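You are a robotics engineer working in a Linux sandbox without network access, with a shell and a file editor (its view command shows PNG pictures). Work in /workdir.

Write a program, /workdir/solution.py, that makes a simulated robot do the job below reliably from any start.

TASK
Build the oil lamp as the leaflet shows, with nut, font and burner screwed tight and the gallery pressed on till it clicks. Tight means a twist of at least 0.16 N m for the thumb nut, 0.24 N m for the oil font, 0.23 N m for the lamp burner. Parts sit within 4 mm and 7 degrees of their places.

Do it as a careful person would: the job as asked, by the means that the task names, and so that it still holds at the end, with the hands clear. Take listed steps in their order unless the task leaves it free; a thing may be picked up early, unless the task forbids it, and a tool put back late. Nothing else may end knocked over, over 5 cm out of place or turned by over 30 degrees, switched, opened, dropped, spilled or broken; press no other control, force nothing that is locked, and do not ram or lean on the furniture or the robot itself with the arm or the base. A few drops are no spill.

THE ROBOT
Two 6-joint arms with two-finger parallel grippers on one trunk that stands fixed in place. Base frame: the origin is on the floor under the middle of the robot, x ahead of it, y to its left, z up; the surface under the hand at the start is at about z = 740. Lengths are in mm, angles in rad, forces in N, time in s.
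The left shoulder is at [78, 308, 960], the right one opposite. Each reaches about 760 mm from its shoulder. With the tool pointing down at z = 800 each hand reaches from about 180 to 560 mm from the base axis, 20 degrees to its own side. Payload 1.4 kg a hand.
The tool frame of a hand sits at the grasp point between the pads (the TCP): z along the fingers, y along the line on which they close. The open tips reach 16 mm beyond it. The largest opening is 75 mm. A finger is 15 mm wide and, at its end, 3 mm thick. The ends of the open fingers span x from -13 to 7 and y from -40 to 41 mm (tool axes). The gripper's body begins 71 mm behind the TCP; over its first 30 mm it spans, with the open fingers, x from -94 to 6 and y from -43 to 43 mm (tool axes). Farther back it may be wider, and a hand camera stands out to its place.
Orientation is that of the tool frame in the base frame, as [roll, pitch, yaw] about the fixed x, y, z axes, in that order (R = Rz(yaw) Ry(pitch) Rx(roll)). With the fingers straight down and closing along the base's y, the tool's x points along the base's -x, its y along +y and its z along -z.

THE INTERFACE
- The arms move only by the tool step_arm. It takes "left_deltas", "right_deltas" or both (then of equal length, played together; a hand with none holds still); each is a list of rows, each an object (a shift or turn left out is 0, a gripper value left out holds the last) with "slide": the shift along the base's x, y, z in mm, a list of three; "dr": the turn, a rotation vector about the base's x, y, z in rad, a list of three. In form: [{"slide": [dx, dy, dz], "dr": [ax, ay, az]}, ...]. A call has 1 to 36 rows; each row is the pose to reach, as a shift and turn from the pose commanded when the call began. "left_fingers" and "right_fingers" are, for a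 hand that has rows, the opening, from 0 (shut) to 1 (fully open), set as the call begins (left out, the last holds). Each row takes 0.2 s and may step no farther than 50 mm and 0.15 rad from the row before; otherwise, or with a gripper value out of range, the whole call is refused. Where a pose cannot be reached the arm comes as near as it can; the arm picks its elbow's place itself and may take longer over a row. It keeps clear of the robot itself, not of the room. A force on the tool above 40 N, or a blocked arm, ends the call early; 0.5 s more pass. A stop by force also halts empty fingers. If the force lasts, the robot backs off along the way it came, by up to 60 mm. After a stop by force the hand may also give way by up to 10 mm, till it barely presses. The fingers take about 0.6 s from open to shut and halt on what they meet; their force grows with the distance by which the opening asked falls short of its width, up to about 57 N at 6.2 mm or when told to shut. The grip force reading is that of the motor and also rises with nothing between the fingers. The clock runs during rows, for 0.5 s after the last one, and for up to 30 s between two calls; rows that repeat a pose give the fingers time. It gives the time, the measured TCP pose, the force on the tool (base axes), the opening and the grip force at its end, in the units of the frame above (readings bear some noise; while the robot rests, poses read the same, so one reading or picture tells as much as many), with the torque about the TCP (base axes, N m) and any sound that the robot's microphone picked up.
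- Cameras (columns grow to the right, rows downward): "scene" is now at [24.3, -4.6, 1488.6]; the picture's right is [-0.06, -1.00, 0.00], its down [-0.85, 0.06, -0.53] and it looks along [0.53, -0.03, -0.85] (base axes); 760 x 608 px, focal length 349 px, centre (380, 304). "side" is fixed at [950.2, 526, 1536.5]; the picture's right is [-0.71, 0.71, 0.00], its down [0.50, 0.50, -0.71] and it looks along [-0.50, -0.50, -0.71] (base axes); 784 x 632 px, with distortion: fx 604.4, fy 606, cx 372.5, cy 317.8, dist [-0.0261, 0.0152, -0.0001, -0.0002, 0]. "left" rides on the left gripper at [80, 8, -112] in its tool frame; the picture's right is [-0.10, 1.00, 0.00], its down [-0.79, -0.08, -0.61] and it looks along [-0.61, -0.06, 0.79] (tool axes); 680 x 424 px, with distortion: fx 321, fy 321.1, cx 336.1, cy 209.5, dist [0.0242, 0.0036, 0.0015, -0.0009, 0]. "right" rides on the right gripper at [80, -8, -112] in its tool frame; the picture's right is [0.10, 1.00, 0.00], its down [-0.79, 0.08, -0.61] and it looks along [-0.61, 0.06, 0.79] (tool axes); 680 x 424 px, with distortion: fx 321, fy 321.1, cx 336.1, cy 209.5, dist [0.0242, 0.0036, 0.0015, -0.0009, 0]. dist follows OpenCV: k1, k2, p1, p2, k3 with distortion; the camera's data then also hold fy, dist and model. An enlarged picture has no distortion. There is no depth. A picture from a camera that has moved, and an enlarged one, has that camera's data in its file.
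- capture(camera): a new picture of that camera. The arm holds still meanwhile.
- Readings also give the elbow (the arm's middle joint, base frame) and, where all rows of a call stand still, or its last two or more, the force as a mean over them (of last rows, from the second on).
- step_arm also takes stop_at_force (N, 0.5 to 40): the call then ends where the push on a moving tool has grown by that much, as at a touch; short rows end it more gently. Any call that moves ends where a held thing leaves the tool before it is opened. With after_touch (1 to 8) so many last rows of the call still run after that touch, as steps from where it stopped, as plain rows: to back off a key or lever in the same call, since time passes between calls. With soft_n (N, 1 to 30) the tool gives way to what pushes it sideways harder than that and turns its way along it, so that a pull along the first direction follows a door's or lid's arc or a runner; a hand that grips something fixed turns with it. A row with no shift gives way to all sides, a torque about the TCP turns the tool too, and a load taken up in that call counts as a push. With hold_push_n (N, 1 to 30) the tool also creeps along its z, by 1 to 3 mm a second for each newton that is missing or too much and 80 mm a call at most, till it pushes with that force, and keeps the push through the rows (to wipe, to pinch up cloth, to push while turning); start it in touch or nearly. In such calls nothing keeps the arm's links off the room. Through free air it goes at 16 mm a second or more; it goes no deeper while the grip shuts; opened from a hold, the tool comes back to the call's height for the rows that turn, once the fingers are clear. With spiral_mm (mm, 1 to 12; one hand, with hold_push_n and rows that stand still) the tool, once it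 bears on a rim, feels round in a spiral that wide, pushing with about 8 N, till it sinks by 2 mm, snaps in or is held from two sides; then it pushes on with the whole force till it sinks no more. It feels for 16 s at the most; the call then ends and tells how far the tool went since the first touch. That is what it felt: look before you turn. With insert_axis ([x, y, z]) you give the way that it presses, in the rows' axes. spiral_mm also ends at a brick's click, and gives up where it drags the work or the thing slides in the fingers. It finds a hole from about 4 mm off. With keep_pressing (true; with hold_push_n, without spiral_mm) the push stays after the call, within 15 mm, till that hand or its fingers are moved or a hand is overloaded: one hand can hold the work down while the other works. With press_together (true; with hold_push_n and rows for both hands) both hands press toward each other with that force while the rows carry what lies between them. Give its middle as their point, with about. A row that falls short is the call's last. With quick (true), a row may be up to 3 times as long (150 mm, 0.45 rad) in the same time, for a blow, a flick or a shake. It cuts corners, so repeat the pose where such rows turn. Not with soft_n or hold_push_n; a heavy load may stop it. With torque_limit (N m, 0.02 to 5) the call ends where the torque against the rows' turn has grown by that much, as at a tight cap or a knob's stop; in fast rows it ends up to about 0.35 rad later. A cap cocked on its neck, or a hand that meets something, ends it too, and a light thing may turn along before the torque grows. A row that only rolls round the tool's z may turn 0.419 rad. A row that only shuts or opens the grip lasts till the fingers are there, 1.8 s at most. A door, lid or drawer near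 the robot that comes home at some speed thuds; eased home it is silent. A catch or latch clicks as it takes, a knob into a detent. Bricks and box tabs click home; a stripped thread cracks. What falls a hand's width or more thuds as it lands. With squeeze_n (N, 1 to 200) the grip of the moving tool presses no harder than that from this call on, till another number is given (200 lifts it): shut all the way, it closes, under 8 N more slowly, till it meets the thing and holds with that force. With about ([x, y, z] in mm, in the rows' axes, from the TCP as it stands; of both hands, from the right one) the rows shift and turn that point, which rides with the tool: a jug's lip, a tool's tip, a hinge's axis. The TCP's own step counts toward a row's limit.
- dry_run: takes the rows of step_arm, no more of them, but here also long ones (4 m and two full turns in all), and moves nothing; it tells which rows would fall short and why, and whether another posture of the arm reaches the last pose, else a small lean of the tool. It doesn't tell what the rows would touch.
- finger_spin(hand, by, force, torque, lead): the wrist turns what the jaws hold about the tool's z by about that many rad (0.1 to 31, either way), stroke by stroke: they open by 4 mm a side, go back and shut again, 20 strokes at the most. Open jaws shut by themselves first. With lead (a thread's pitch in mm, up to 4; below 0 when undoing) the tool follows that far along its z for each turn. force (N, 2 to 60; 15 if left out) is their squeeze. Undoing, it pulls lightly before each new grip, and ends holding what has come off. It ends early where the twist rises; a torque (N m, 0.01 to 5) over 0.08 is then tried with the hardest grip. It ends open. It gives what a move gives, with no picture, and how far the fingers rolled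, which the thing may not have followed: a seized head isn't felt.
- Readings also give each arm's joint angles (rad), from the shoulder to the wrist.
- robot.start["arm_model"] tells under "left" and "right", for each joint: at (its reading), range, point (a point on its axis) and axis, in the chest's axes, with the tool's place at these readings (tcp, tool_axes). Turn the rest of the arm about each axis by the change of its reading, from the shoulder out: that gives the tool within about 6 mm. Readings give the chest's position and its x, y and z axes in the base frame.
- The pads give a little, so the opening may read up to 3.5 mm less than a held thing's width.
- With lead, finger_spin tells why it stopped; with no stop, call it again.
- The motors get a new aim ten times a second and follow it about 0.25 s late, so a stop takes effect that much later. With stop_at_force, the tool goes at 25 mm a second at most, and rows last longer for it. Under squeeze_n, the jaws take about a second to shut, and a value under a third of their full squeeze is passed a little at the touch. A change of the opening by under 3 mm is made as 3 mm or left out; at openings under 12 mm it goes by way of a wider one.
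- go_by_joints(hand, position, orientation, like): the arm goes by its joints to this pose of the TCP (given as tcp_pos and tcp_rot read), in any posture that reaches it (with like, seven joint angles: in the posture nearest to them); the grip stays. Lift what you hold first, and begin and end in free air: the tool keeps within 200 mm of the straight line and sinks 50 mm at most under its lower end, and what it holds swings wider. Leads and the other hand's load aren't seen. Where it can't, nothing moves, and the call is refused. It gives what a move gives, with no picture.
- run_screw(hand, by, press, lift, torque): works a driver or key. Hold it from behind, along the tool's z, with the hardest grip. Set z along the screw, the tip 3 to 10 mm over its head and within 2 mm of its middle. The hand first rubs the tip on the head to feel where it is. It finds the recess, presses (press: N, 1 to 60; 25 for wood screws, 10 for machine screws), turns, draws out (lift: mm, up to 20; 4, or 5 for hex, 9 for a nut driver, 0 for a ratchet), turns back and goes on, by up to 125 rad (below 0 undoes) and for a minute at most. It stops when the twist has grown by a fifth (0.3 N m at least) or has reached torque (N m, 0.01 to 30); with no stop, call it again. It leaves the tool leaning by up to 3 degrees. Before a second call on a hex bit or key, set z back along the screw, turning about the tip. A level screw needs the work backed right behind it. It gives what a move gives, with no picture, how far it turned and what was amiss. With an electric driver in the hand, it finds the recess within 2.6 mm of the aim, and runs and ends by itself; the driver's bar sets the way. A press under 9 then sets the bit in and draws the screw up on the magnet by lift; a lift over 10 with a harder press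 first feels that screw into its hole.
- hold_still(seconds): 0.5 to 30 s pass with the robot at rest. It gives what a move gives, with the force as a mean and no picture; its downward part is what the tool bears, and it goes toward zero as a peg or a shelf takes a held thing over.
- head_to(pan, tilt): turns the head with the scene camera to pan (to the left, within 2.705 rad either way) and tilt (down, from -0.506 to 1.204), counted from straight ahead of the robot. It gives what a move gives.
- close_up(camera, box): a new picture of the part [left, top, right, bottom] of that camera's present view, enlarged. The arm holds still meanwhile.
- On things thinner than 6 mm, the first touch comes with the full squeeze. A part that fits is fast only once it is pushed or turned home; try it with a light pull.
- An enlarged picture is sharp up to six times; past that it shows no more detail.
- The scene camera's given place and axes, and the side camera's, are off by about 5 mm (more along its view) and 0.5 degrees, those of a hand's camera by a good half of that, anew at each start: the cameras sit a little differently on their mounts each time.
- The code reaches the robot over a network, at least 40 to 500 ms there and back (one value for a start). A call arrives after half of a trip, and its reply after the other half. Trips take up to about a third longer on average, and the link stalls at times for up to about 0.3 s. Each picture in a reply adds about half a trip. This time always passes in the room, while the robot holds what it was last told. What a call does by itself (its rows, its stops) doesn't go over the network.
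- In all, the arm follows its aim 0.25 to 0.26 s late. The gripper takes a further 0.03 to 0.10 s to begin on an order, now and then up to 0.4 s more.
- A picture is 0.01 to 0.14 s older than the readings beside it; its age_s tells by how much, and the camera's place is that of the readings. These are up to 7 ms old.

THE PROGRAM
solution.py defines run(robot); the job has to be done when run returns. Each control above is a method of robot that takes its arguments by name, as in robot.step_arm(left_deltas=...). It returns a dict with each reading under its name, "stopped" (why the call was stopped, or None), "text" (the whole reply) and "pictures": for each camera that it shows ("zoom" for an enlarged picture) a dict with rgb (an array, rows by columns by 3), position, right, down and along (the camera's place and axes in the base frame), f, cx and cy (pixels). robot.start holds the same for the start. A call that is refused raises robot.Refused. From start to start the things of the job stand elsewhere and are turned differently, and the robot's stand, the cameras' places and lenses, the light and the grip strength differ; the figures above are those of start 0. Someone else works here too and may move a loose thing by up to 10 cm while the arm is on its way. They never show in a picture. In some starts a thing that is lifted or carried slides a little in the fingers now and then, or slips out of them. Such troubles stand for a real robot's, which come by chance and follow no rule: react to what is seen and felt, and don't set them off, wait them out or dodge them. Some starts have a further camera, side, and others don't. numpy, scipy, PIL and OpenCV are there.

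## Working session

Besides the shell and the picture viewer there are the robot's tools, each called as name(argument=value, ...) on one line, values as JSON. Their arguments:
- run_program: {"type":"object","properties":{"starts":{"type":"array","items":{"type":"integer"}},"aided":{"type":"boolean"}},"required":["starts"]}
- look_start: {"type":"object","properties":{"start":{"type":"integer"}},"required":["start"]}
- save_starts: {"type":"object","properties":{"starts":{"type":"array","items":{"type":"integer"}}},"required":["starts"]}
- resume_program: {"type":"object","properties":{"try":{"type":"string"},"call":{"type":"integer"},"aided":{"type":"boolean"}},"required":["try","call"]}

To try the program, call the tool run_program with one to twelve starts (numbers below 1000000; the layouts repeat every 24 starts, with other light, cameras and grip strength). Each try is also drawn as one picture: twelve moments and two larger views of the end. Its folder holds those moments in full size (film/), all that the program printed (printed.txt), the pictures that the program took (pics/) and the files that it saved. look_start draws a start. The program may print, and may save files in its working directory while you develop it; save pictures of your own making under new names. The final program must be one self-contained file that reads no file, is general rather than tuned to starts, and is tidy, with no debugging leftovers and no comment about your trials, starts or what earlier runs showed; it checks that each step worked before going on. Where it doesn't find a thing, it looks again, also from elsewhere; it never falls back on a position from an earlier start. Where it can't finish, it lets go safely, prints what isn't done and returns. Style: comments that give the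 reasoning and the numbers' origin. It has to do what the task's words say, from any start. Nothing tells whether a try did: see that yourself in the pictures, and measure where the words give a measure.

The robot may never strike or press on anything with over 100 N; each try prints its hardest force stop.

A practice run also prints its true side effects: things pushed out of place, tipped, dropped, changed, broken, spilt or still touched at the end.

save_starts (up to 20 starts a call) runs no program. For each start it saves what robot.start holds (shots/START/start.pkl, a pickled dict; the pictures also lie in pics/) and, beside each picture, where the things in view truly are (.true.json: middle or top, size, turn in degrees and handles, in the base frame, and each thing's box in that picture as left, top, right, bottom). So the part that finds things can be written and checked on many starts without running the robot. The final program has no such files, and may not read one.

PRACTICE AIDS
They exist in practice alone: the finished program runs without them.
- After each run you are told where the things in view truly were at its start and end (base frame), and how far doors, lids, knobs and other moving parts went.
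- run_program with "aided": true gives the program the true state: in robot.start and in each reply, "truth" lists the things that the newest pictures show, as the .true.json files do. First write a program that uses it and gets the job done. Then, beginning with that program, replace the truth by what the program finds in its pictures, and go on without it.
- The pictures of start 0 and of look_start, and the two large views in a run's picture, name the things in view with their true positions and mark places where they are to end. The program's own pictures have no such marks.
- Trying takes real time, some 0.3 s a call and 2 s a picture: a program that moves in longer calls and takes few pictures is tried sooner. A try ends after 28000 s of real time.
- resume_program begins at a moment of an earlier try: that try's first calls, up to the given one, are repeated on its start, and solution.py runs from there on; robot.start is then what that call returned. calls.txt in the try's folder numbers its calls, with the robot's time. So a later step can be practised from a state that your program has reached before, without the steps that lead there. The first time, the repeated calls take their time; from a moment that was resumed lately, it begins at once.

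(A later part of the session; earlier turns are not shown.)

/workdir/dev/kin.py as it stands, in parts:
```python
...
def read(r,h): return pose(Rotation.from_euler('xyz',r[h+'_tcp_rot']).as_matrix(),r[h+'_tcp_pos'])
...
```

```bash
cd /workdir; sed -n 2120,2641p lamp.py
```

```text
        robot's axis the hand has to lean back, and the grown lamp leaves it no room for that."""
        return norm(xy - [70, lane[1][1]]) - 160

    def free_spots(self, hand, name):
        """A few spots with room for a part and the fingers, well within reach, with their values."""
        world, part = self.world, PARTS[name]
        xy = self.rig.table.points(20, 40 + part.reach)
        room = np.min([part_gaps(PARTS[other], world.pose(other), joined(joined(xy, TABLE + 10), 0)[:, None], 130)
                       for other in world.local if other != name], 0)
        if self.lane is not None:
            room = np.min([room, self.off_lane(xy, self.lane) - 15, self.off_nook(xy, self.lane)], 0)
        room -= part.radius if abs(world.pose(name)[2, 2]) > 0.95 else 1.3 * part.reach
        values = (0.15 * room.clip(None, 50) - 0.006 * norm(xy - world.middle(name)[:2])
                  - 0.04 * (np.abs(distance(hand, xy) - 410) - 60).clip(0) - 50 * (room < 10))
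        chosen = []
        for k in np.argsort(-values):
            if len(chosen) < 5 and all(norm(xy[k] - xy[j]) > 60 for j in chosen):
                chosen.append(k)
        return xy[chosen], values[chosen] - values.max()

    def in_lane(self, lane):
        return [name for name in self.world.borne_by(None) if name not in ('base', 'leaflet')
                and self.off_lane(self.world.middle(name)[:2], lane) < PARTS[name].radius + 8]

    def in_the_way(self, lane):
        """The things in the base's lane, if it is to move, and the parts in the nook."""
        swept = self.in_lane(lane) if norm(lane[1] - lane[0]) > 1 else []
        return swept + [name for name in self.loose() if name not in swept
                        and self.off_nook(self.world.middle(name)[:2], lane) < PARTS[name].radius + 8]

    def choose_site(self):
        """Each arm must reach the finished lamp's top and have room to watch it. They do so best 410
        to 450 mm from their shoulders, and hardly beyond 490. Each thing to be moved costs 1."""
        world = self.world
        start = world.pose('base')[:2, 3]

        def cost(xy):
            near, far = sorted(distance(hand, xy) for hand in SIDE)
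            awkward = 0.04 * (max(far - 450, 0) + max(410 - near, 0)) + 0.2 * max(far - 490, 0)
            moves = norm(xy - start) > 1
            if moves and (self.rig.table.margin(xy) < 100 or 'block' in self.in_lane((xy, xy))):
                return np.inf
            return awkward + 1.5 * moves + len(self.in_the_way((start, xy))) + 0.002 * norm(xy - start)

        site = min([start, *grid(np.arange(340.0, 481, 10), np.arange(-120.0, 121, 10))], key=cost)
        self.lane = np.array([start, site])

    def strokes(self, name):
        """The hand and the lean that can turn a part farthest at a go, and the azimuths of that arc."""
        world, grip = self.world, PARTS[name].grips[0]
        options = []
        for hand in SIDE:
            space, balls = self.rig.space(hand, [OTHER[hand], name]), hand_balls(world, hand, grip.opening)
            azimuths = heading(hand, world.middle(name)) + np.arange(2, -2, -0.1)
            for tilt in np.arange(0, 50, 5) * DEG:
                tools = grip.tool(world.pose(name), azimuths, tilt)
                free = space.room(np.array([tools, up(25) @ tools]), balls) > 0
                ends = np.flatnonzero(np.diff(np.r_[0, free, 0])).reshape(-1, 2)
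                options += [(0.1 * (last - first) - 2 * tilt + self.whim(()) / 5, hand, tilt, azimuths[first:last])
                            for first, last in ends]
        if not options:
            raise Trouble(f'no hand can turn the {name}')
        return max(options, key=lambda option: option[0])[1:]

    def watch_postures(self, hand, point, tool):
        """For the idle hand, to see a point from the side while the other goes down to a pose;
        the best first. Across the worker's line of sight it shows what the worker cannot tell."""
        space = self.rig.space(hand)
        space.make_way(self.world.reading_for(OTHER[hand], tool))
        postures, choices = space.viewpoints(point, [270, 320, 380, 440], [0.2, 0.35, 0.5], 30)
        azimuth, far, elevation, roll = choices.T
        cost = (np.abs(np.abs(wrap(azimuth - azimuth_of(tool))) - 1.3) + np.abs(far - 330) / 400 + elevation
                + 0.1 * np.abs(roll) + 0.1 * norm(postures - self.world.q[hand])
                + (0.4 - SIDE[hand] * np.sin(azimuth)).clip(0))        # on its own side, it is out of the way
        return postures[np.argsort(cost + self.whim(len(cost)) / 10)]


# ---------------------------------------------------------------------------- the job

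PITCH = 1.25        # mm a turn, measured on the nut
SEATED = 0.12       # N m over the running friction, which wavers by 0.08: the part has met its seat
SLIPPING = 10       # steps of 0.1 rad on the seat; the twist grows by 0.025 to 0.14 N m in each


class Job:
    def __init__(self, robot):
        self.rig = Rig(robot)
        self.world = self.rig.world
        self.scout, self.planner = Scout(self.rig), Planner(self.rig)
        self.done = []
        self.felt = []      # the torques that were read while the latest part was turned

    # ------------------------------------------------------------------------ taking and leaving

    def take(self, name, goal_for, depth=0):
        """Grips a part so that it can be put at its goal, and gives the hand. Where that can't be
        done at once, it first moves what is in the way, or sets the part down more handily."""
        world, planner = self.world, self.planner
        for _ in range(5):
            if name not in world.local:
                raise Trouble(f'the {name} is not to be found')
            plan = planner.plan(name, goal_for)
            if plan is None and PARTS[name].reversible and tilt_of(world.pose(name)) > 1:
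                world.turn_over(name)
                plan = planner.plan(name, goal_for)
            if plan is not None:
                planner.failed_picks.append(world.pose(name) @ plan.hold)
                self.pick(name, plan)
                planner.failed_picks.pop()
                return plan.hand
            blocker = planner.blocker(name, goal_for) if depth < 3 else None
            if blocker is None and goal_for != planner.on_lamp:
                break
            self.move_aside(blocker or name, depth + 1)
        raise Trouble(f'no hand can get at the {name}')

    def fetch(self, name, goal_for, depth=0):
        """Takes a part and lifts it clear, from the table or off the lamp."""
        hand = self.take(name, goal_for, depth)
        self.lift(hand)
        self.scout.check_hold(hand)
        return hand

    def lift(self, hand):
        """Raises a held part clear of what it may lie on: the table, the plate or the lamp."""
        world, name = self.world, self.rig.held(hand)
        lowest = apply(world.on_lamp(name), PARTS[name].skin[:, :3])[:, 2].min()
        out = norm(apply(world.on_lamp(name), PARTS[name].middle)[:2])
        rise = world.lamp_top() + OVER - lowest
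        if out > PARTS['base'].radius:
            rise = LIFT - lowest
        elif out > 30:
            rise = min(rise, LIFT)
        if rise > 0:
            tools = up(np.linspace(rise, 0, 6)) @ world.pose(hand)
            self.rig.glide(hand, tools[in_range(self.rig.space(hand).readings(tools)).argmax()], pace=8)

    def move_aside(self, name, depth=0):
        self.set_down(self.fetch(name, self.planner.on_table, depth), self.planner.on_table)

    def pick(self, name, plan):
        rig, world, hand, grip = self.rig, self.world, plan.hand, plan.grip

        def aim(height):
            return up(height) @ world.pose(name) @ plan.hold

        rig.park(OTHER[hand])
        rig.travel(hand, rig.reading_for(hand, aim(plan.rise)), grip.opening)
        world.jostle(name, 4)
        self.scout.check(hand, name)
        rig.settle(hand, aim(plan.rise), grip.point, 3, tries=2)
        rig.glide(hand, aim(12))
        world.jostle(name, 1)
        self.scout.check(hand, name, close=True)
        self.grasp(hand, name, grip, aim(0))
        # Shutting centres the part between the pads.
        tool, T = world.pose(hand), world.pose(name)
        aside = (apply(T @ plan.hold, grip.point) - tool[:3, 3]) @ tool[:3, 1]
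        world.put(name, shift(-aside * tool[:3, 1]) @ T, hand, tilt=0.04, turn=0.03)

    def grasp(self, hand, name, grip, tool):
        self.rig.settle(hand, tool, grip.point, 0.9)
        self.rig.fingers(hand, 0, PARTS[name].squeeze)
        if self.rig.reply[hand + '_grasp_force'] < 0.7 * min(PARTS[name].squeeze, 30):      # still shutting
            self.rig.call('hold_still', seconds=1)
        # The pads give, so the opening reads up to 3.5 mm less than the width.
        if not -5 < self.world.width[hand] - grip.width < 3:
            raise Trouble(f'the fingers did not close on the {name}')

    def release(self, hand):
        """Takes the arm's push off before the fingers open, so that it doesn't spring."""
        self.rig.follow(hand, [self.world.q[hand]] * 2)
        self.rig.fingers(hand, self.world.width[hand] + 17)

    def holding_at(self, hand, T):
        """The tool's pose that brings the held part to T."""
        return T @ despun(inv(self.world.local[self.rig.held(hand)]))

    def set_down(self, hand, goal_for, blind=False):
        rig, world, name = self.rig, self.world, self.rig.held(hand)
        part, T = PARTS[name], self.planner.place_for(hand, goal_for)
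        if name == 'base':
            rig.hop(hand, self.holding_at(hand, T), LIFT)
        else:
            rig.travel(hand, rig.reading_for(hand, self.holding_at(hand, up(LIFT) @ T)))
            if not blind:
                self.scout.check(hand)
                self.scout.check_hold(hand)
            rig.settle(hand, self.holding_at(hand, up(6) @ T), world.local[name][:3, 3], 2, tries=3)
            rig.glide(hand, self.holding_at(hand, up(-1.5) @ T), pace=2)
        upright = tilt_of(T) < 0.01
        now = level(world.pose(name)) if upright else world.pose(name)
        world.put(name, part.lying(now[:3, :3], apply(now, part.mass_centre)[:2]))
        self.release(hand)
        world.jostle(name, 2.5)
        rig.back_off(hand)
        if upright and not blind and name != 'base':        # the base may turn as it lands
            self.scout.check(hand, name)
        else:
            self.scout.doubted.add(name)
            self.scout.survey()

    # ------------------------------------------------------------------------ putting on

    def watch(self, hand, height, tool):
        """Has the idle hand look at a height of the lamp, clear of the other's way to a pose."""
        self.rig.travel(OTHER[hand], self.planner.watch_postures(OTHER[hand], self.world.on_axis(height), tool), 75)
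        self.world.jostle('base', 1.5)
        self.scout.check(OTHER[hand])

    def look_twice(self, hand, name, height):
        """Views a height of the lamp with both hands' cameras. The part must show in one, and so
        must the lamp."""
        radius = 45 + 0.8 * PARTS[name].radius
        results = [self.rig.look(camera, self.world.on_axis(height), radius) for camera in (OTHER[hand], hand)]
        shown = {key for shares in results for key, share in shares.items() if share > SEEN}
        if name not in shown or not (shown - {name}) & {'base', *self.world.borne_by('base')}:
            raise Trouble(f'the {name} and the lamp are not where they should be')

    def bring_near(self, hand, tool):
        """Carries a part low over the table up to the lamp, so that it can't fall far on the way."""
        rig, world, name = self.rig, self.world, self.rig.held(hand)
        way = (world.middle(name) - world.on_axis(0)) * [1, 1, 0]
        beside = PARTS['base'].radius + PARTS[name].radius + 30
        if norm(way) > beside + 60:
            foot = (tool @ world.local[name])[2, 3] - TABLE
            space = rig.space(hand)
            postures = space.readings(shift(beside * unit(way)) @ up(np.array([40, 70, 110]) - foot) @ tool)
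            free = in_range(postures) & (space.clearance(postures, rig.balls(hand), 20) >= 20)
            if free.any():
                rig.travel(hand, postures[free.argmax()])

    def put_on(self, hand, name):
        rig, world, part = self.rig, self.world, PARTS[name]
        goal = inv(world.pose('base')) @ self.planner.place_for(hand, self.planner.on_lamp)
        top, lowest = world.lamp_top(), goal[2, 3]

        def at(height):
            return self.holding_at(hand, world.pose('base') @ up(height) @ spin(yaw_of(goal)))

        def line_up(height, within):
            self.look_twice(hand, name, height + 5)
            rig.settle(hand, at(height), world.local[name][:3, 3], within)

        self.bring_near(hand, at(top))
        self.scout.check('scene')
        rig.travel(hand, rig.reading_for(hand, at(top + OVER)))
        self.watch(hand, part.mouth, at(lowest))
        self.scout.check_hold(hand)
        if top > part.mouth + 5:        # it has to pass over what stands in the middle
            line_up(top + 4, 1.5)
        else:
            self.look_twice(hand, name, top + 10)
        rig.glide(hand, at(part.mouth + 5), pace=8)
        # The arm is soft, so 6 mm down is only a light touch if the part has missed.
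        for _ in range(6):
            line_up(part.mouth + 2, 0.6)
            rig.glide(hand, at(part.mouth - 6), pace=2)
            world.loosen(name, tilt=0.02, side=0.5, axial=1.5)
            world.jostle('base', 0.5)
            self.look_twice(hand, name, part.mouth)
            place = world.on_lamp(name)[:3, 3]
            if place[2] < part.mouth - 2 and norm(place[:2]) < 2.5 + 0.03 * part.radius:
                break
            rig.glide(hand, up(part.mouth + 5 - place[2]) @ world.pose(hand), pace=4)
            world.loosen(name, tilt=0.02, side=0.5, axial=1)
        else:
            raise Trouble(f'the {name} does not go on')
        self.lower(hand, name, at, lowest)
        world.put(name, world.pose('base') @ up(part.rest) @ spin(yaw_of(world.on_lamp(name))), 'base',
                  tilt=0.02, turn=0.05, side=0.5, axial=2.5)
        if part.twist:      # a first stroke catches the thread, so that it stands fast
            self.felt = []
            self.turn(hand, name, 1.55)
        self.release(hand)
        rig.back_off(hand)
        self.inspect(hand, name)

    def lower(self, hand, name, at, lowest):
        """Leads a part down in short legs. Where it catches, as on the end of the rod's thread,
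        it is wiggled under a light push, more widely each time."""
        rig, world = self.rig, self.world
        angles = np.linspace(0, np.pi, 19)[1:]
        petals = np.sin(3 * angles)[:, None] * rz(angles)[..., 0]
        height, width = world.on_lamp(name)[2, 3], 2
        while height > lowest + 4 and width < 6:
            goal = max(height - 20, lowest - 3)
            rig.glide(hand, at(goal), pace=5)
            height = world.on_lamp(name)[2, 3]
            if height > goal + 7:
                rig.follow(hand, [rig.reading_for(hand, tool) for tool in shift(width * petals) @ at(height - 3)])
                width += 1
        rig.glide(hand, at(lowest - 3), pace=2)

    def inspect(self, hand, name):
        """Sees from the side where a part that has been let go is on the lamp."""
        rig, world, part = self.rig, self.world, PARTS[name]
        world.jostle('base', 1)
        view = rig.picture(OTHER[hand], world.middle(name), 70 + 0.5 * part.radius)
        shares = [world.observe(view), self.scout.close_look(hand, name)]
        if max(share.get(name, 0) for share in shares) < SEEN:
            height = (part.seat + world.lamp_top()) / 2
            self.watch(hand, height, world.pose(hand))
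            if not self.scout.find_on_lamp(name, rig.picture(OTHER[hand], world.on_axis(height), 120)):
                raise Trouble(f'the {name} is not on the lamp')
        # Glass shows its height poorly, and nothing can lie below its seat.
        world.local[name] = up(max(0, part.seat - 2 - world.local[name][2, 3])) @ world.local[name]

    def sits(self, name, height):
        """The task allows 4 mm and 7 degrees; sight is good to about 1 mm and 1.5 degrees."""
        if self.world.parent.get(name) != 'base':
            return False
        # The chimney's height shows poorly, but if it isn't home it stands 14 mm up on the rim.
        T, slack = self.world.on_lamp(name), 8 if PARTS[name].glass else 3
        return T[2, 3] < height + slack and norm(T[:2, 3]) < 3 and tilt_of(T) < 5.5 * DEG

    # ------------------------------------------------------------------------ screwing and pressing

    def twist(self):
        """The latest torque less the friction of joints and thread. That shows in the first 30
        readings, or 9 rad, as the shortest thread runs free for 19."""
        return self.felt[-1] - np.median(self.felt[:30]) if self.felt else 0

    def turn(self, hand, name, most=4.0):
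        """Turns the gripped part clockwise as far as the hand has room, and tells if it got tight.
        Two readings must be 40 % over the twist that is asked, or one by 0.25 N m, three times the
        friction's waver; if the fingers slip, the mean of five must reach it. A push of 4 N catches
        the thread and keeps the base from turning."""
        rig, world, part = self.rig, self.world, PARTS[name]
        lamp, space = world.pose('base'), rig.space(hand, [name])
        start = inv(lamp) @ world.pose(hand)
        angles = np.arange(0.1, most, 0.1)
        tools = lamp @ up(-PITCH * angles / (2 * np.pi)) @ spin(-angles) @ start
        free = space.room(np.array([tools, up(25) @ tools]), hand_balls(world, hand, world.width[hand] + 8)) > 0
        free[:2] = True     # it starts from where it is, however narrow that looks
        path = np.array([world.reading_for(hand, tool) for tool in tools])
        smooth = np.abs(np.diff(path, axis=0, prepend=[world.q[hand]])).max(1) < 0.3
        path = list(path[np.cumprod(free & smooth & in_range(path, 0)) > 0])
        twists, tight = [], False
        while path and len(twists) < SLIPPING and not tight:
            rows = 1 if self.twist() > SEATED else 3
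            rig.follow(hand, path[:rows], 4, part.grips[0].point)
            path = path[rows:]
            self.felt.append(rig.reply[hand + '_ft_torque'][2])
            twists = [*twists, self.twist()] if self.twist() > SEATED else []
            tight = (len(twists) > 1 and min(twists[-2:]) > 1.4 * part.twist or self.twist() > part.twist + 0.25
                     or len(twists) == SLIPPING and np.mean(twists[-5:]) > part.twist)
        angle = (azimuth_of(start) - azimuth_of(inv(lamp) @ world.pose(hand)) + 0.5) % (2 * np.pi) - 0.5
        sunk = np.clip(world.local[name][2, 3] - part.seat, 0, PITCH * max(angle, 0) / (2 * np.pi))
        world.put(name, world.pose(name) @ up(-sunk) @ spin(-angle), 'base', tilt=0.005, turn=0.12, side=0.3, axial=0.7)
        return tight

    def screw(self, name):
        """Runs a part down stroke by stroke till it is tight."""
        rig, world, part = self.rig, self.world, PARTS[name]
        grip = part.grips[0]
        hand, tilt, azimuths = self.planner.strokes(name)
        clear = 17 if part.trim else 3      # the open fingers have to pass over the burner's knob

        def aim(azimuth, height=0):
            return up(height) @ grip.tool(world.pose(name), azimuth, tilt)

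        def start():
            return azimuths[np.argmax(trim_gaps(part, inv(world.pose(name)) @ aim(azimuths), grip.width) > 5)]

        rig.park(OTHER[hand])
        rig.travel(hand, rig.reading_for(hand, aim(start(), 25)), grip.opening)
        for _ in range(30):
            world.jostle('base', 1.5)
            self.scout.check(hand, name)
            azimuth = start()
            rig.glide(hand, aim(azimuth, clear))
            self.grasp(hand, name, grip, aim(azimuth))
            tight = self.turn(hand, name)
            self.release(hand)
            if tight or len(self.felt) > 300:       # that is 80 rad, and the longest thread takes 35
                break
            now = azimuths.mean() + wrap(azimuth_of(world.pose(hand)) - azimuths.mean())
            rig.glide(hand, aim(now, clear))
            arc = np.linspace(now, start(), int(abs(start() - now) / 0.13) + 2)[1:]
            rig.follow(hand, [rig.reading_for(hand, tool) for tool in aim(arc, clear)])
        if not tight:
            raise Trouble(f'the {name} does not get tight')
        rig.back_off(hand)
        self.watch(hand, part.seat, world.pose(hand))
        world.loosen(name, axial=2)
        self.inspect(hand, name)
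        if not self.sits(name, part.seat):
            raise Trouble(f'the {name} jams short of its seat')

    def press(self, name):
        """Presses the gallery home with both fingertips on its floor, either side of the wick.
        A grip on its wall would slide before it clicks."""
        rig, world = self.rig, self.world
        azimuths, tilts = grid(SPINS, np.array([25, 30, 35, 40]) * DEG).T
        R = lean(azimuths, tilts)
        # The tips are set so far ahead that the leaning fingers are midway between the walls.
        holds = pose(R, [0, 0, 8] + rz(azimuths)[..., 0] * (tilts[:, None] - 0.6) * 17 - R @ TIPS)
        merits = {hand: rig.space(hand, [OTHER[hand], name, 'wick', 'burner'])
                  .merit(world.pose(name) @ holds, hand_balls(world, hand, 23), (0, 34)) - 15 * tilts
                  + self.planner.whim(len(holds)) / 3 for hand in SIDE}
        hand = max(SIDE, key=lambda hand: merits[hand].max())

        def at(height):
            return world.pose(name) @ up(height) @ holds[merits[hand].argmax()]

        rig.park(OTHER[hand])
        rig.travel(hand, rig.reading_for(hand, at(34)), 23)
        self.watch(hand, PARTS[name].mouth, at(0))
        self.look_twice(hand, name, PARTS[name].mouth)
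        rig.settle(hand, at(20), TIPS, 0.8)
        rig.glide(hand, at(-3), pace=4)
        touching, force = world.q[hand], 0
        while force < 32 and not rig.clicked:       # the shoulder's motor gives no more
            rig.follow(hand, [touching] * 4, push=force + np.arange(1, 5))
            force += 4
        rig.follow(hand, [touching] * 8, push=np.linspace(force, 0, 8))
        rig.glide(hand, at(32), pace=8)
        self.inspect(hand, name)
        if not rig.clicked:
            raise Trouble(f'the {name} does not click')

    # ------------------------------------------------------------------------ step by step

    def prepare(self):
        """Learns the arms' errors, and looks once more for what is missing."""
        for hand in SIDE:
            if hand not in self.rig.calibrated:
                self.scout.calibrate(hand)
                self.rig.calibrated.add(hand)
        if self.scout.lost():
            self.scout.survey()
        if 'base' not in self.world.local:
            raise Trouble('the base is not to be found')

    def site_base(self):
        """Clears the way for the base, and brings it to where both arms can work on the lamp."""
        planner = self.planner
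        planner.choose_site()
        for name in planner.in_the_way(planner.lane):
            if PARTS[name].seat:
                self.move_aside(name)
        if norm(planner.lane[1] - planner.lane[0]) > 1:
            self.set_down(self.take('base', planner.on_site), planner.on_site)
        planner.lane = np.array([self.world.pose('base')[:2, 3]] * 2)

    def add(self, name):
        part = PARTS[name]
        if not self.sits(name, part.rest):
            self.rig.clicked = False
            self.scout.check('scene')
            self.put_on(self.fetch(name, self.planner.on_lamp), name)
            if not self.sits(name, part.rest):
                raise Trouble(f'the {name} does not sit right')
            if name == 'nut' and self.sits(name, part.seat):        # the other way up, it slides over the thread
                self.world.turn_over(name)
                raise Trouble('the nut is upside down')
        if part.twist:
            self.screw(name)
        if name == 'gallery' and not self.rig.clicked:
            self.press(name)

    def free_hands(self):
        """Sets down what the hands hold, and draws them clear."""
        rig = self.rig
        for hand in SIDE:
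            if rig.held(hand) == 'base':
                self.set_down(hand, self.planner.on_site, blind=True)
            elif rig.held(hand):
                self.lift(hand)
                try:
                    self.set_down(hand, self.planner.on_table, blind=True)
                except Trouble:
                    if not rig.held(hand):
                        raise
                    self.set_down(hand, self.planner.right_below, blind=True)
            elif not rig.parked(hand):
                self.release(hand)
                rig.back_off(hand)

    def attempt(self, step, *arguments):
        """Does a step. After any trouble it frees the hands, looks over the table and tries again.
        It is a trouble too if a step asks for a thing that is lost, or finds no fit to choose from."""
        self.planner.failed_picks = []
        for self.planner.failures in range(8):
            try:
                if self.planner.failures and self.rig.table:
                    self.free_hands()
                    self.scout.survey()
                step(*arguments)
                return True
            except (Trouble, LookupError, ValueError, cv2.error) as trouble:
                print(f'Trouble: {trouble}.')
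        return False

    def build(self):
        if self.attempt(self.prepare) and self.attempt(self.site_base):
            for name in ORDER:
                if not self.attempt(self.add, name):
                    break
                self.done.append(name)
                print(f'The {name} is on.')

    def finish(self):
        """Draws the hands clear, and sees with the head that the uppermost parts are still there."""
        rig, world = self.rig, self.world
        self.free_hands()
        for hand in SIDE:
            rig.park(hand)
        if self.done:
            world.jostle('base', 2)
            shares = rig.look('scene', world.on_axis(world.lamp_top() / 2), 170)
            self.done[-3:] = [name for name in self.done[-3:] if shares.get(name, 1) > 0.2]


def run(robot):
    job = Job(robot)
    if job.attempt(job.scout.begin):
        job.build()
        job.attempt(job.finish)
    left = [name for name in ORDER if name not in job.done]
    print('Not done: ' + ', '.join(left) + '.' if left else 'The lamp is built.')
```

```bash
cd /workdir; cp lamp.py solution.py; cp lamp.py dev/lamp_037.py; md5sum solution.py; python -c "import ast,sys; ast.parse(open('solution.py').read()); print('ok')"
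```

```text
f92b10d0121108c43cd3830e74f75b49  solution.py
ok
```

run_program(starts=[116,117,112,102,105,110,119])

```text
start 116: the program ran to its end; ended at 1938 s after 1352 calls; force stops 0; side effects: none; picture: runs/037_start116/film.png
truly, at the start (base frame, mm): lamp base middle [399.0, 176.0, 824.0], turned 150.0 degrees; foot dome middle [342.0, 444.0, 750.0], turned -25.0 degrees; black ring middle [413.0, -57.0, 747.0], turned 135.0 degrees; lamp stem middle [512.0, 338.0, 759.0], turned 59.0 degrees; brass ring middle [373.0, 376.0, 746.0], turned 15.0 degrees; glass bead middle [285.0, 38.0, 752.0], turned -165.0 degrees; brass cup middle [313.0, -159.0, 747.0], turned 158.0 degrees; shade holder middle [545.0, -191.0, 753.0], turned 66.0 degrees; round wick middle [553.0, 481.0, 752.0], turned -178.0 degrees; flame spreader middle [347.0, -228.0, 754.0], turned 78.0 degrees; glass chimney middle [589.0, 265.0, 796.0], turned -28.0 degrees; lamp shade middle [542.0, 592.0, 778.0], turned -151.0 degrees; shade crown middle [592.0, 93.0, 749.0], turned 15.0 degrees; thumb nut middle [229.0, 299.0, 746.0], turned 172.0 degrees; oil font middle [242.0, 177.0, 776.0], turned 173.0 degrees; lamp burner middle [482.0, -41.0, 760.0], turned 83.0 degrees
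truly, at the end (base frame, mm): lamp base middle [348.0, 0.0, 824.0], turned 156.0 degrees; foot dome middle [348.0, 0.0, 770.0], turned -106.0 degrees; black ring middle [349.0, 0.0, 787.0], turned 157.0 degrees; lamp stem middle [348.0, -1.0, 813.0], turned 2.0 degrees; brass ring middle [348.0, 0.0, 838.0], turned -47.0 degrees; glass bead middle [348.0, 0.0, 856.0], turned -177.0 degrees; brass cup middle [348.0, -1.0, 875.0], turned 168.0 degrees; shade holder middle [348.0, -1.0, 959.0], turned 122.0 degrees; round wick middle [348.0, -1.0, 986.0], turned 110.0 degrees; flame spreader middle [348.0, -1.0, 999.0], turned 110.0 degrees; glass chimney middle [348.0, -1.0, 1038.0], turned -77.0 degrees; lamp shade middle [348.0, -1.0, 1002.0], turned 129.0 degrees; shade crown middle [347.0, -1.0, 1043.0], turned -9.0 degrees; thumb nut middle [348.0, 0.0, 889.0], turned 92.0 degrees; oil font middle [348.0, 0.0, 932.0], turned 149.0 degrees; lamp burner middle [350.0, 5.0, 979.0], turned 69.0 degrees
Trouble: the left arm stopped: stopped in row 12 (left hand): the held thing left the tool; the commanded pose is now the measured one.
The dome is on.
The black ring is on.
The stem is on.
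The brass ring is on.
The bead is on.
The cup is on.
The nut is on.
The font is on.
The holder is on.
The burner is on.
The wick is on.
The gallery is on.
The spreader is on.
The chimney is on.
The shade is on.
The crown is on.
The lamp is built.

start 117: the program ran to its end; ended at 1945 s after 1408 calls; force stops 0; side effects: none; picture: runs/037_start117/film.png
truly, at the start (base frame, mm): lamp base middle [535.0, 123.0, 824.0], turned -89.0 degrees; foot dome middle [335.0, 83.0, 750.0], turned 4.0 degrees; black ring middle [414.0, 130.0, 747.0], turned -144.0 degrees; lamp stem middle [664.0, 273.0, 759.0], turned 133.0 degrees; brass ring middle [626.0, 552.0, 746.0], turned -129.0 degrees; glass bead middle [619.0, -164.0, 752.0], turned -86.0 degrees; brass cup middle [348.0, 193.0, 747.0], turned -179.0 degrees; shade holder middle [508.0, -280.0, 753.0], turned -96.0 degrees; round wick middle [565.0, 278.0, 752.0], turned 105.0 degrees; flame spreader middle [515.0, -4.0, 754.0], turned -121.0 degrees; glass chimney middle [377.0, 286.0, 796.0], turned 47.0 degrees; lamp shade middle [469.0, 495.0, 778.0], turned -30.0 degrees; shade crown middle [451.0, -110.0, 749.0], turned -64.0 degrees; thumb nut middle [354.0, 407.0, 746.0], turned 72.0 degrees; oil font middle [713.0, 120.0, 776.0], turned 134.0 degrees; lamp burner middle [339.0, -306.0, 760.0], turned -36.0 degrees
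truly, at the end (base frame, mm): lamp base middle [370.0, 14.0, 824.0], turned -117.0 degrees; foot dome middle [369.0, 14.0, 770.0], turned -2.0 degrees; black ring middle [370.0, 14.0, 787.0], turned -154.0 degrees; lamp stem middle [369.0, 14.0, 813.0], turned 95.0 degrees; brass ring middle [370.0, 14.0, 838.0], turned 138.0 degrees; glass bead middle [370.0, 14.0, 856.0], turned -46.0 degrees; brass cup middle [370.0, 14.0, 875.0], turned 154.0 degrees; shade holder middle [370.0, 15.0, 959.0], turned -133.0 degrees; round wick middle [369.0, 14.0, 986.0], turned 69.0 degrees; flame spreader middle [369.0, 14.0, 999.0], turned -113.0 degrees; glass chimney middle [370.0, 13.0, 1038.0], turned 10.0 degrees; lamp shade middle [370.0, 14.0, 1002.0], turned -102.0 degrees; shade crown middle [370.0, 14.0, 1043.0], turned -35.0 degrees; thumb nut middle [370.0, 14.0, 889.0], turned -9.0 degrees; oil font middle [370.0, 14.0, 932.0], turned 107.0 degrees; lamp burner middle [375.0, 13.0, 979.0], turned -18.0 degrees
The dome is on.
The black ring is on.
The stem is on.
The brass ring is on.
The bead is on.
The cup is on.
The nut is on.
The font is on.
The holder is on.
The burner is on.
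The wick is on.
The gallery is on.
The spreader is on.
The chimney is on.
Trouble: the shade and the lamp are not where they should be.
The shade is on.
The crown is on.
The lamp is built.

start 112: the program ran to its end; ended at 1864 s after 1338 calls; force stops 0; side effects: none; picture: runs/037_start112/film.png
truly, at the start (base frame, mm): lamp base middle [633.0, 17.0, 824.0], turned 177.0 degrees; foot dome middle [433.0, 135.0, 750.0], turned 84.0 degrees; black ring middle [422.0, -363.0, 747.0], turned 80.0 degrees; lamp stem middle [429.0, 42.0, 759.0], turned 175.0 degrees; brass ring middle [325.0, 214.0, 746.0], turned -43.0 degrees; glass bead middle [422.0, -70.0, 752.0], turned -157.0 degrees; brass cup middle [361.0, -250.0, 747.0], turned 57.0 degrees; shade holder middle [632.0, -346.0, 753.0], turned 81.0 degrees; round wick middle [738.0, 137.0, 752.0], turned 55.0 degrees; flame spreader middle [565.0, -84.0, 754.0], turned -99.0 degrees; glass chimney middle [494.0, -58.0, 796.0], turned -165.0 degrees; lamp shade middle [505.0, 303.0, 778.0], turned 67.0 degrees; shade crown middle [391.0, -146.0, 749.0], turned -81.0 degrees; thumb nut middle [387.0, 222.0, 746.0], turned -172.0 degrees; oil font middle [565.0, 171.0, 776.0], turned 170.0 degrees; lamp burner middle [325.0, -31.0, 760.0], turned 51.0 degrees
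truly, at the end (base frame, mm): lamp base middle [394.0, 10.0, 824.0], turned 149.0 degrees; foot dome middle [395.0, 9.0, 770.0], turned 65.0 degrees; black ring middle [395.0, 10.0, 787.0], turned 128.0 degrees; lamp stem middle [394.0, 10.0, 813.0], turned 177.0 degrees; brass ring middle [395.0, 9.0, 838.0], turned -51.0 degrees; glass bead middle [395.0, 10.0, 856.0], turned -154.0 degrees; brass cup middle [395.0, 9.0, 875.0], turned 82.0 degrees; shade holder middle [394.0, 9.0, 959.0], turned 137.0 degrees; round wick middle [394.0, 9.0, 986.0], turned 25.0 degrees; flame spreader middle [394.0, 10.0, 999.0], turned -63.0 degrees; glass chimney middle [394.0, 10.0, 1038.0], turned -163.0 degrees; lamp shade middle [394.0, 9.0, 1002.0], turned 26.0 degrees; shade crown middle [394.0, 9.0, 1043.0], turned -57.0 degrees; thumb nut middle [394.0, 10.0, 889.0], turned 133.0 degrees; oil font middle [394.0, 10.0, 932.0], turned 138.0 degrees; lamp burner middle [400.0, 11.0, 979.0], turned 19.0 degrees
The dome is on.
The black ring is on.
The stem is on.
The brass ring is on.
The bead is on.
The cup is on.
The nut is on.
The font is on.
The holder is on.
The burner is on.
The wick is on.
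The gallery is on.
The spreader is on.
The chimney is on.
The shade is on.
The crown is on.
The lamp is built.

start 102: the program ran to its end; ended at 1670 s after 1332 calls; force stops 0; side effects: none; picture: runs/037_start102/film.png
truly, at the start (base frame, mm): lamp base middle [480.0, 140.0, 824.0], turned -90.0 degrees; foot dome middle [304.0, 341.0, 750.0], turned 59.0 degrees; black ring middle [339.0, -140.0, 747.0], turned 19.0 degrees; lamp stem middle [443.0, 444.0, 759.0], turned -33.0 degrees; brass ring middle [380.0, 265.0, 746.0], turned 159.0 degrees; glass bead middle [320.0, -22.0, 752.0], turned 5.0 degrees; brass cup middle [344.0, 78.0, 747.0], turned -165.0 degrees; shade holder middle [567.0, -172.0, 753.0], turned 147.0 degrees; round wick middle [640.0, 275.0, 752.0], turned -177.0 degrees; flame spreader middle [583.0, 335.0, 754.0], turned 75.0 degrees; glass chimney middle [309.0, 194.0, 796.0], turned 85.0 degrees; lamp shade middle [575.0, 491.0, 778.0], turned -128.0 degrees; shade crown middle [370.0, -227.0, 749.0], turned -3.0 degrees; thumb nut middle [320.0, 430.0, 746.0], turned -133.0 degrees; oil font middle [483.0, 338.0, 776.0], turned -84.0 degrees; lamp burner middle [619.0, 170.0, 760.0], turned 174.0 degrees
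truly, at the end (base frame, mm): lamp base middle [361.0, 27.0, 824.0], turned -115.0 degrees; foot dome middle [362.0, 27.0, 770.0], turned -36.0 degrees; black ring middle [361.0, 27.0, 787.0], turned 39.0 degrees; lamp stem middle [362.0, 27.0, 813.0], turned -91.0 degrees; brass ring middle [362.0, 27.0, 838.0], turned 122.0 degrees; glass bead middle [361.0, 27.0, 856.0], turned 12.0 degrees; brass cup middle [362.0, 27.0, 875.0], turned -176.0 degrees; shade holder middle [361.0, 27.0, 959.0], turned 141.0 degrees; round wick middle [361.0, 27.0, 986.0], turned 134.0 degrees; flame spreader middle [361.0, 27.0, 999.0], turned 35.0 degrees; glass chimney middle [362.0, 26.0, 1038.0], turned 67.0 degrees; lamp shade middle [361.0, 26.0, 1002.0], turned 171.0 degrees; shade crown middle [362.0, 25.0, 1043.0], turned 16.0 degrees; thumb nut middle [361.0, 27.0, 889.0], turned 123.0 degrees; oil font middle [361.0, 27.0, 932.0], turned -132.0 degrees; lamp burner middle [358.0, 32.0, 979.0], turned 127.0 degrees
The dome is on.
The black ring is on.
The stem is on.
The brass ring is on.
The bead is on.
The cup is on.
The nut is on.
The font is on.
The holder is on.
The burner is on.
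The wick is on.
The gallery is on.
The spreader is on.
The chimney is on.
The shade is on.
The crown is on.
The lamp is built.

start 105: the program ran to its end; ended at 2232 s after 1595 calls; force stops 1, the hardest at 40 N; side effects: none; picture: runs/037_start105/film.png
truly, at the start (base frame, mm): lamp base middle [710.0, 98.0, 824.0], turned -104.0 degrees; foot dome middle [574.0, 147.0, 750.0], turned 167.0 degrees; black ring middle [641.0, -197.0, 747.0], turned 46.0 degrees; lamp stem middle [504.0, 143.0, 759.0], turned 83.0 degrees; brass ring middle [442.0, 160.0, 746.0], turned -77.0 degrees; glass bead middle [475.0, -94.0, 752.0], turned 150.0 degrees; brass cup middle [396.0, -183.0, 747.0], turned 82.0 degrees; shade holder middle [648.0, -346.0, 753.0], turned -109.0 degrees; round wick middle [480.0, 239.0, 752.0], turned 63.0 degrees; flame spreader middle [527.0, 57.0, 754.0], turned -63.0 degrees; glass chimney middle [425.0, 474.0, 796.0], turned 111.0 degrees; lamp shade middle [659.0, 324.0, 778.0], turned 4.0 degrees; shade crown middle [738.0, -183.0, 749.0], turned 42.0 degrees; thumb nut middle [644.0, 445.0, 746.0], turned -172.0 degrees; oil font middle [524.0, 357.0, 776.0], turned 57.0 degrees; lamp burner middle [396.0, 53.0, 760.0], turned -141.0 degrees
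truly, at the end (base frame, mm): lamp base middle [422.0, 38.0, 824.0], turned -127.0 degrees; foot dome middle [422.0, 39.0, 770.0], turned -176.0 degrees; black ring middle [422.0, 38.0, 787.0], turned 77.0 degrees; lamp stem middle [422.0, 38.0, 813.0], turned 70.0 degrees; brass ring middle [421.0, 39.0, 838.0], turned -93.0 degrees; glass bead middle [421.0, 38.0, 856.0], turned 169.0 degrees; brass cup middle [421.0, 38.0, 875.0], turned 101.0 degrees; shade holder middle [422.0, 38.0, 959.0], turned -165.0 degrees; round wick middle [422.0, 38.0, 986.0], turned 35.0 degrees; flame spreader middle [421.0, 38.0, 999.0], turned -89.0 degrees; glass chimney middle [422.0, 38.0, 1038.0], turned 52.0 degrees; lamp shade middle [424.0, 39.0, 1002.0], turned -33.0 degrees; shade crown middle [424.0, 39.0, 1043.0], turned 45.0 degrees; thumb nut middle [422.0, 38.0, 889.0], turned 99.0 degrees; oil font middle [422.0, 38.0, 932.0], turned 9.0 degrees; lamp burner middle [418.0, 35.0, 979.0], turned -138.0 degrees
Trouble: the dome is not where it should be.
Trouble: the left arm stopped: stopped in row 3 (left hand): the force on the tool passed its limit at 40 N (the readings are from after the stop); the commanded pose is now the measured one.
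The dome is on.
The black ring is on.
The stem is on.
The brass ring is on.
The bead is on.
The cup is on.
The nut is on.
The font is on.
The holder is on.
The burner is on.
The wick is on.
The gallery is on.
The spreader is on.
The chimney is on.
The shade is on.
Trouble: the crown does not go on.
The crown is on.
The lamp is built.

start 110: the program ran to its end; ended at 2370 s after 1416 calls; force stops 0; side effects: none; picture: runs/037_start110/film.png
truly, at the start (base frame, mm): lamp base middle [356.0, 288.0, 824.0], turned 180.0 degrees; foot dome middle [259.0, 96.0, 750.0], turned -158.0 degrees; black ring middle [479.0, -253.0, 747.0], turned 171.0 degrees; lamp stem middle [461.0, 170.0, 759.0], turned 15.0 degrees; brass ring middle [227.0, 181.0, 746.0], turned 107.0 degrees; glass bead middle [267.0, 19.0, 752.0], turned -153.0 degrees; brass cup middle [552.0, -220.0, 747.0], turned -160.0 degrees; shade holder middle [538.0, -368.0, 753.0], turned 75.0 degrees; round wick middle [259.0, 334.0, 752.0], turned 34.0 degrees; flame spreader middle [535.0, -138.0, 754.0], turned -48.0 degrees; glass chimney middle [357.0, -133.0, 796.0], turned -63.0 degrees; lamp shade middle [610.0, 196.0, 778.0], turned 14.0 degrees; shade crown middle [465.0, -56.0, 749.0], turned 126.0 degrees; thumb nut middle [450.0, 435.0, 746.0], turned 33.0 degrees; oil font middle [443.0, 92.0, 776.0], turned 91.0 degrees; lamp burner middle [570.0, 13.0, 760.0], turned -174.0 degrees
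truly, at the end (base frame, mm): lamp base middle [406.0, 6.0, 824.0], turned 146.0 degrees; foot dome middle [405.0, 6.0, 770.0], turned 169.0 degrees; black ring middle [405.0, 6.0, 787.0], turned -155.0 degrees; lamp stem middle [406.0, 6.0, 813.0], turned -21.0 degrees; brass ring middle [406.0, 7.0, 838.0], turned 4.0 degrees; glass bead middle [406.0, 6.0, 856.0], turned 174.0 degrees; brass cup middle [406.0, 6.0, 875.0], turned -125.0 degrees; shade holder middle [406.0, 6.0, 959.0], turned 56.0 degrees; round wick middle [406.0, 6.0, 986.0], turned -11.0 degrees; flame spreader middle [406.0, 6.0, 999.0], turned -24.0 degrees; glass chimney middle [406.0, 6.0, 1038.0], turned -50.0 degrees; lamp shade middle [408.0, 5.0, 1002.0], turned -18.0 degrees; shade crown middle [408.0, 5.0, 1043.0], turned 126.0 degrees; thumb nut middle [406.0, 6.0, 889.0], turned -57.0 degrees; oil font middle [406.0, 6.0, 932.0], turned 83.0 degrees; lamp burner middle [400.0, 6.0, 979.0], turned -177.0 degrees
The dome is on.
The black ring is on.
The stem is on.
The brass ring is on.
The bead is on.
The cup is on.
The nut is on.
The font is on.
The holder is on.
The burner is on.
The wick is on.
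The gallery is on.
The spreader is on.
The chimney is on.
The shade is on.
The crown is on.
The lamp is built.

start 119: the program ran to its end; ended at 2189 s after 1322 calls; force stops 0; side effects: none; picture: runs/037_start119/film.png
truly, at the start (base frame, mm): lamp base middle [501.0, 180.0, 824.0], turned -49.0 degrees; foot dome middle [249.0, 63.0, 750.0], turned 164.0 degrees; black ring middle [458.0, -253.0, 747.0], turned -143.0 degrees; lamp stem middle [410.0, 337.0, 759.0], turned 71.0 degrees; brass ring middle [242.0, 497.0, 746.0], turned -69.0 degrees; glass bead middle [276.0, 306.0, 752.0], turned -169.0 degrees; brass cup middle [287.0, 214.0, 747.0], turned -151.0 degrees; shade holder middle [540.0, -115.0, 753.0], turned 1.0 degrees; round wick middle [536.0, 590.0, 752.0], turned -114.0 degrees; flame spreader middle [281.0, -92.0, 754.0], turned -96.0 degrees; glass chimney middle [248.0, 410.0, 796.0], turned -113.0 degrees; lamp shade middle [368.0, 542.0, 778.0], turned -35.0 degrees; shade crown middle [601.0, 32.0, 749.0], turned 100.0 degrees; thumb nut middle [553.0, 537.0, 746.0], turned 39.0 degrees; oil font middle [514.0, 365.0, 776.0], turned 84.0 degrees; lamp burner middle [362.0, 14.0, 760.0], turned -13.0 degrees
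truly, at the end (base frame, mm): lamp base middle [332.0, 14.0, 824.0], turned -90.0 degrees; foot dome middle [332.0, 14.0, 770.0], turned -172.0 degrees; black ring middle [331.0, 14.0, 787.0], turned -98.0 degrees; lamp stem middle [332.0, 14.0, 813.0], turned 18.0 degrees; brass ring middle [331.0, 14.0, 838.0], turned -117.0 degrees; glass bead middle [331.0, 14.0, 856.0], turned 167.0 degrees; brass cup middle [331.0, 14.0, 875.0], turned -173.0 degrees; shade holder middle [332.0, 14.0, 959.0], turned 44.0 degrees; round wick middle [332.0, 13.0, 986.0], turned 169.0 degrees; flame spreader middle [331.0, 14.0, 999.0], turned -110.0 degrees; glass chimney middle [332.0, 13.0, 1038.0], turned -159.0 degrees; lamp shade middle [332.0, 12.0, 1002.0], turned -115.0 degrees; shade crown middle [331.0, 13.0, 1043.0], turned 78.0 degrees; thumb nut middle [332.0, 14.0, 889.0], turned -46.0 degrees; oil font middle [332.0, 14.0, 932.0], turned 28.0 degrees; lamp burner middle [337.0, 13.0, 979.0], turned -6.0 degrees
The dome is on.
The black ring is on.
The stem is on.
The brass ring is on.
The bead is on.
The cup is on.
The nut is on.
The font is on.
The holder is on.
The burner is on.
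The wick is on.
The gallery is on.
The spreader is on.
The chimney is on.
The shade is on.
The crown is on.
The lamp is built.
```

```bash
cd /workdir; ls runs/037_start105 runs/037_start105/film | head -40; ls runs/037_start105/pics | wc -l; grep -n -i "stop\|heard\|left the" runs/037_start105/calls.txt | head -20; head -c 1500 runs/037_start105/calls.txt; ls dev
```

```text
runs/037_start105:
calls.txt
film
film.png
pics
printed.txt
solution.py

runs/037_start105/film:
00_0s.png
01_123s.png
02_313s.png
03_492s.png
04_685s.png
05_1041s.png
06_1403s.png
07_1704s.png
08_1838s.png
09_1904s.png
10_2022s.png
11_2232s.png
864
1 0.9 s go_by_joints
2 3.9 s step_arm
3 4.8 s go_by_joints
4 7.8 s step_arm
5 9.2 s head_to
6 9.4 s capture
7 11.1 s close_up
8 11.5 s close_up
9 11.8 s close_up
10 12.2 s close_up
11 12.6 s close_up
12 13.0 s close_up
13 13.3 s close_up
14 13.7 s close_up
15 29.9 s step_arm
16 30.1 s capture
17 34.5 s step_arm
18 34.7 s capture
19 39.5 s step_arm
20 39.7 s capture
21 44.9 s step_arm
22 45.1 s capture
23 48.2 s step_arm
24 48.4 s capture
25 55.5 s step_arm
26 55.7 s capture
27 63.6 s step_arm
28 63.9 s capture
29 67.8 s step_arm
30 70.8 s step_arm
31 71.0 s capture
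32 76.0 s step_arm
33 76.3 s capture
34 83.6 s step_arm
35 83.9 s capture
36 90.4 s step_arm
37 90.6 s capture
38 95.6 s step_arm
39 95.9 s capture
40 99.7 s step_arm
41 100.0 s capture
42 101.9 s step_arm
43 102.2 s capture
44 105.9 s step_arm
45 109.6 s step_arm
46 109.8 s capture
47 111.3 s step_arm
48 112.8 s step_arm
49 113.1 s close_up
50 115.2 s step_arm
51 116.5 s step_arm
52 118.1 s step_arm
53 118.3 s close_up
54 121.8 s step_arm
55 122.0 s capture
56 122.8 s close_up
57 125.2 s step_arm
58 126.1 s step_arm
59 127.7 s step_arm
60 128.8 s step_arm
61 130.4 s step_arm
62 131.9 s step_arm
63 132.2 s capture
64 135.0 s step_arm
65 135.2 s capture
66 136.9 s step_arm
67 137.2 s close_up
68 139.1 s step_arm
69 140.0 s step_arm
70 141.0 s step_arm
71 142.3 s step_arm
72 143.9 s step_arm
73 144.2 s close_up
74 150.4 s step_arm
75 150.6 s capture
76 151.2 s close_up
77 153.4 s step_arm
78 154.4 s step_arm
79 156.0__pycache__
act.py
addlay.py
cal1.pkl
crop.py
e0.py
e1.py
e10.py
e11.py
e12.py
e13.py
e14.py
e15.py
e16.py
e17.py
e18.py
e2.py
e20.py
e21.py
e22.py
e23.py
e24.py
e25.py
e26.py
e27.py
e28.py
e3.py
e30.py
e4.py
e5.py
e6.py
e7.py
e8.py
e9.py
ed.py
ex.py
fake.py
fit.py
h.py
jb.py
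job.py
kin.py
lamp_033.py
lamp_036.py
lamp_037.py
layouts.pkl
layouts12.pkl
lg.sh
lint.py
mk_layouts.py
mv.py
noway_1.pkl
noway_2.pkl
parts.py
plan.py
plot.py
rig.py
st1.py
sv.py
t1.py
t10.py
t11.py
t12.py
t13.py
t14.py
t16.py
t17.py
t18.py
t19.py
t2.py
t20.py
t21.py
t22.py
t23.py
t24.py
t25.py
t3.py
t4.py
t5.py
t6.py
t7.py
t8.py
t9.py
vis.py
world.py
wrap.py
```

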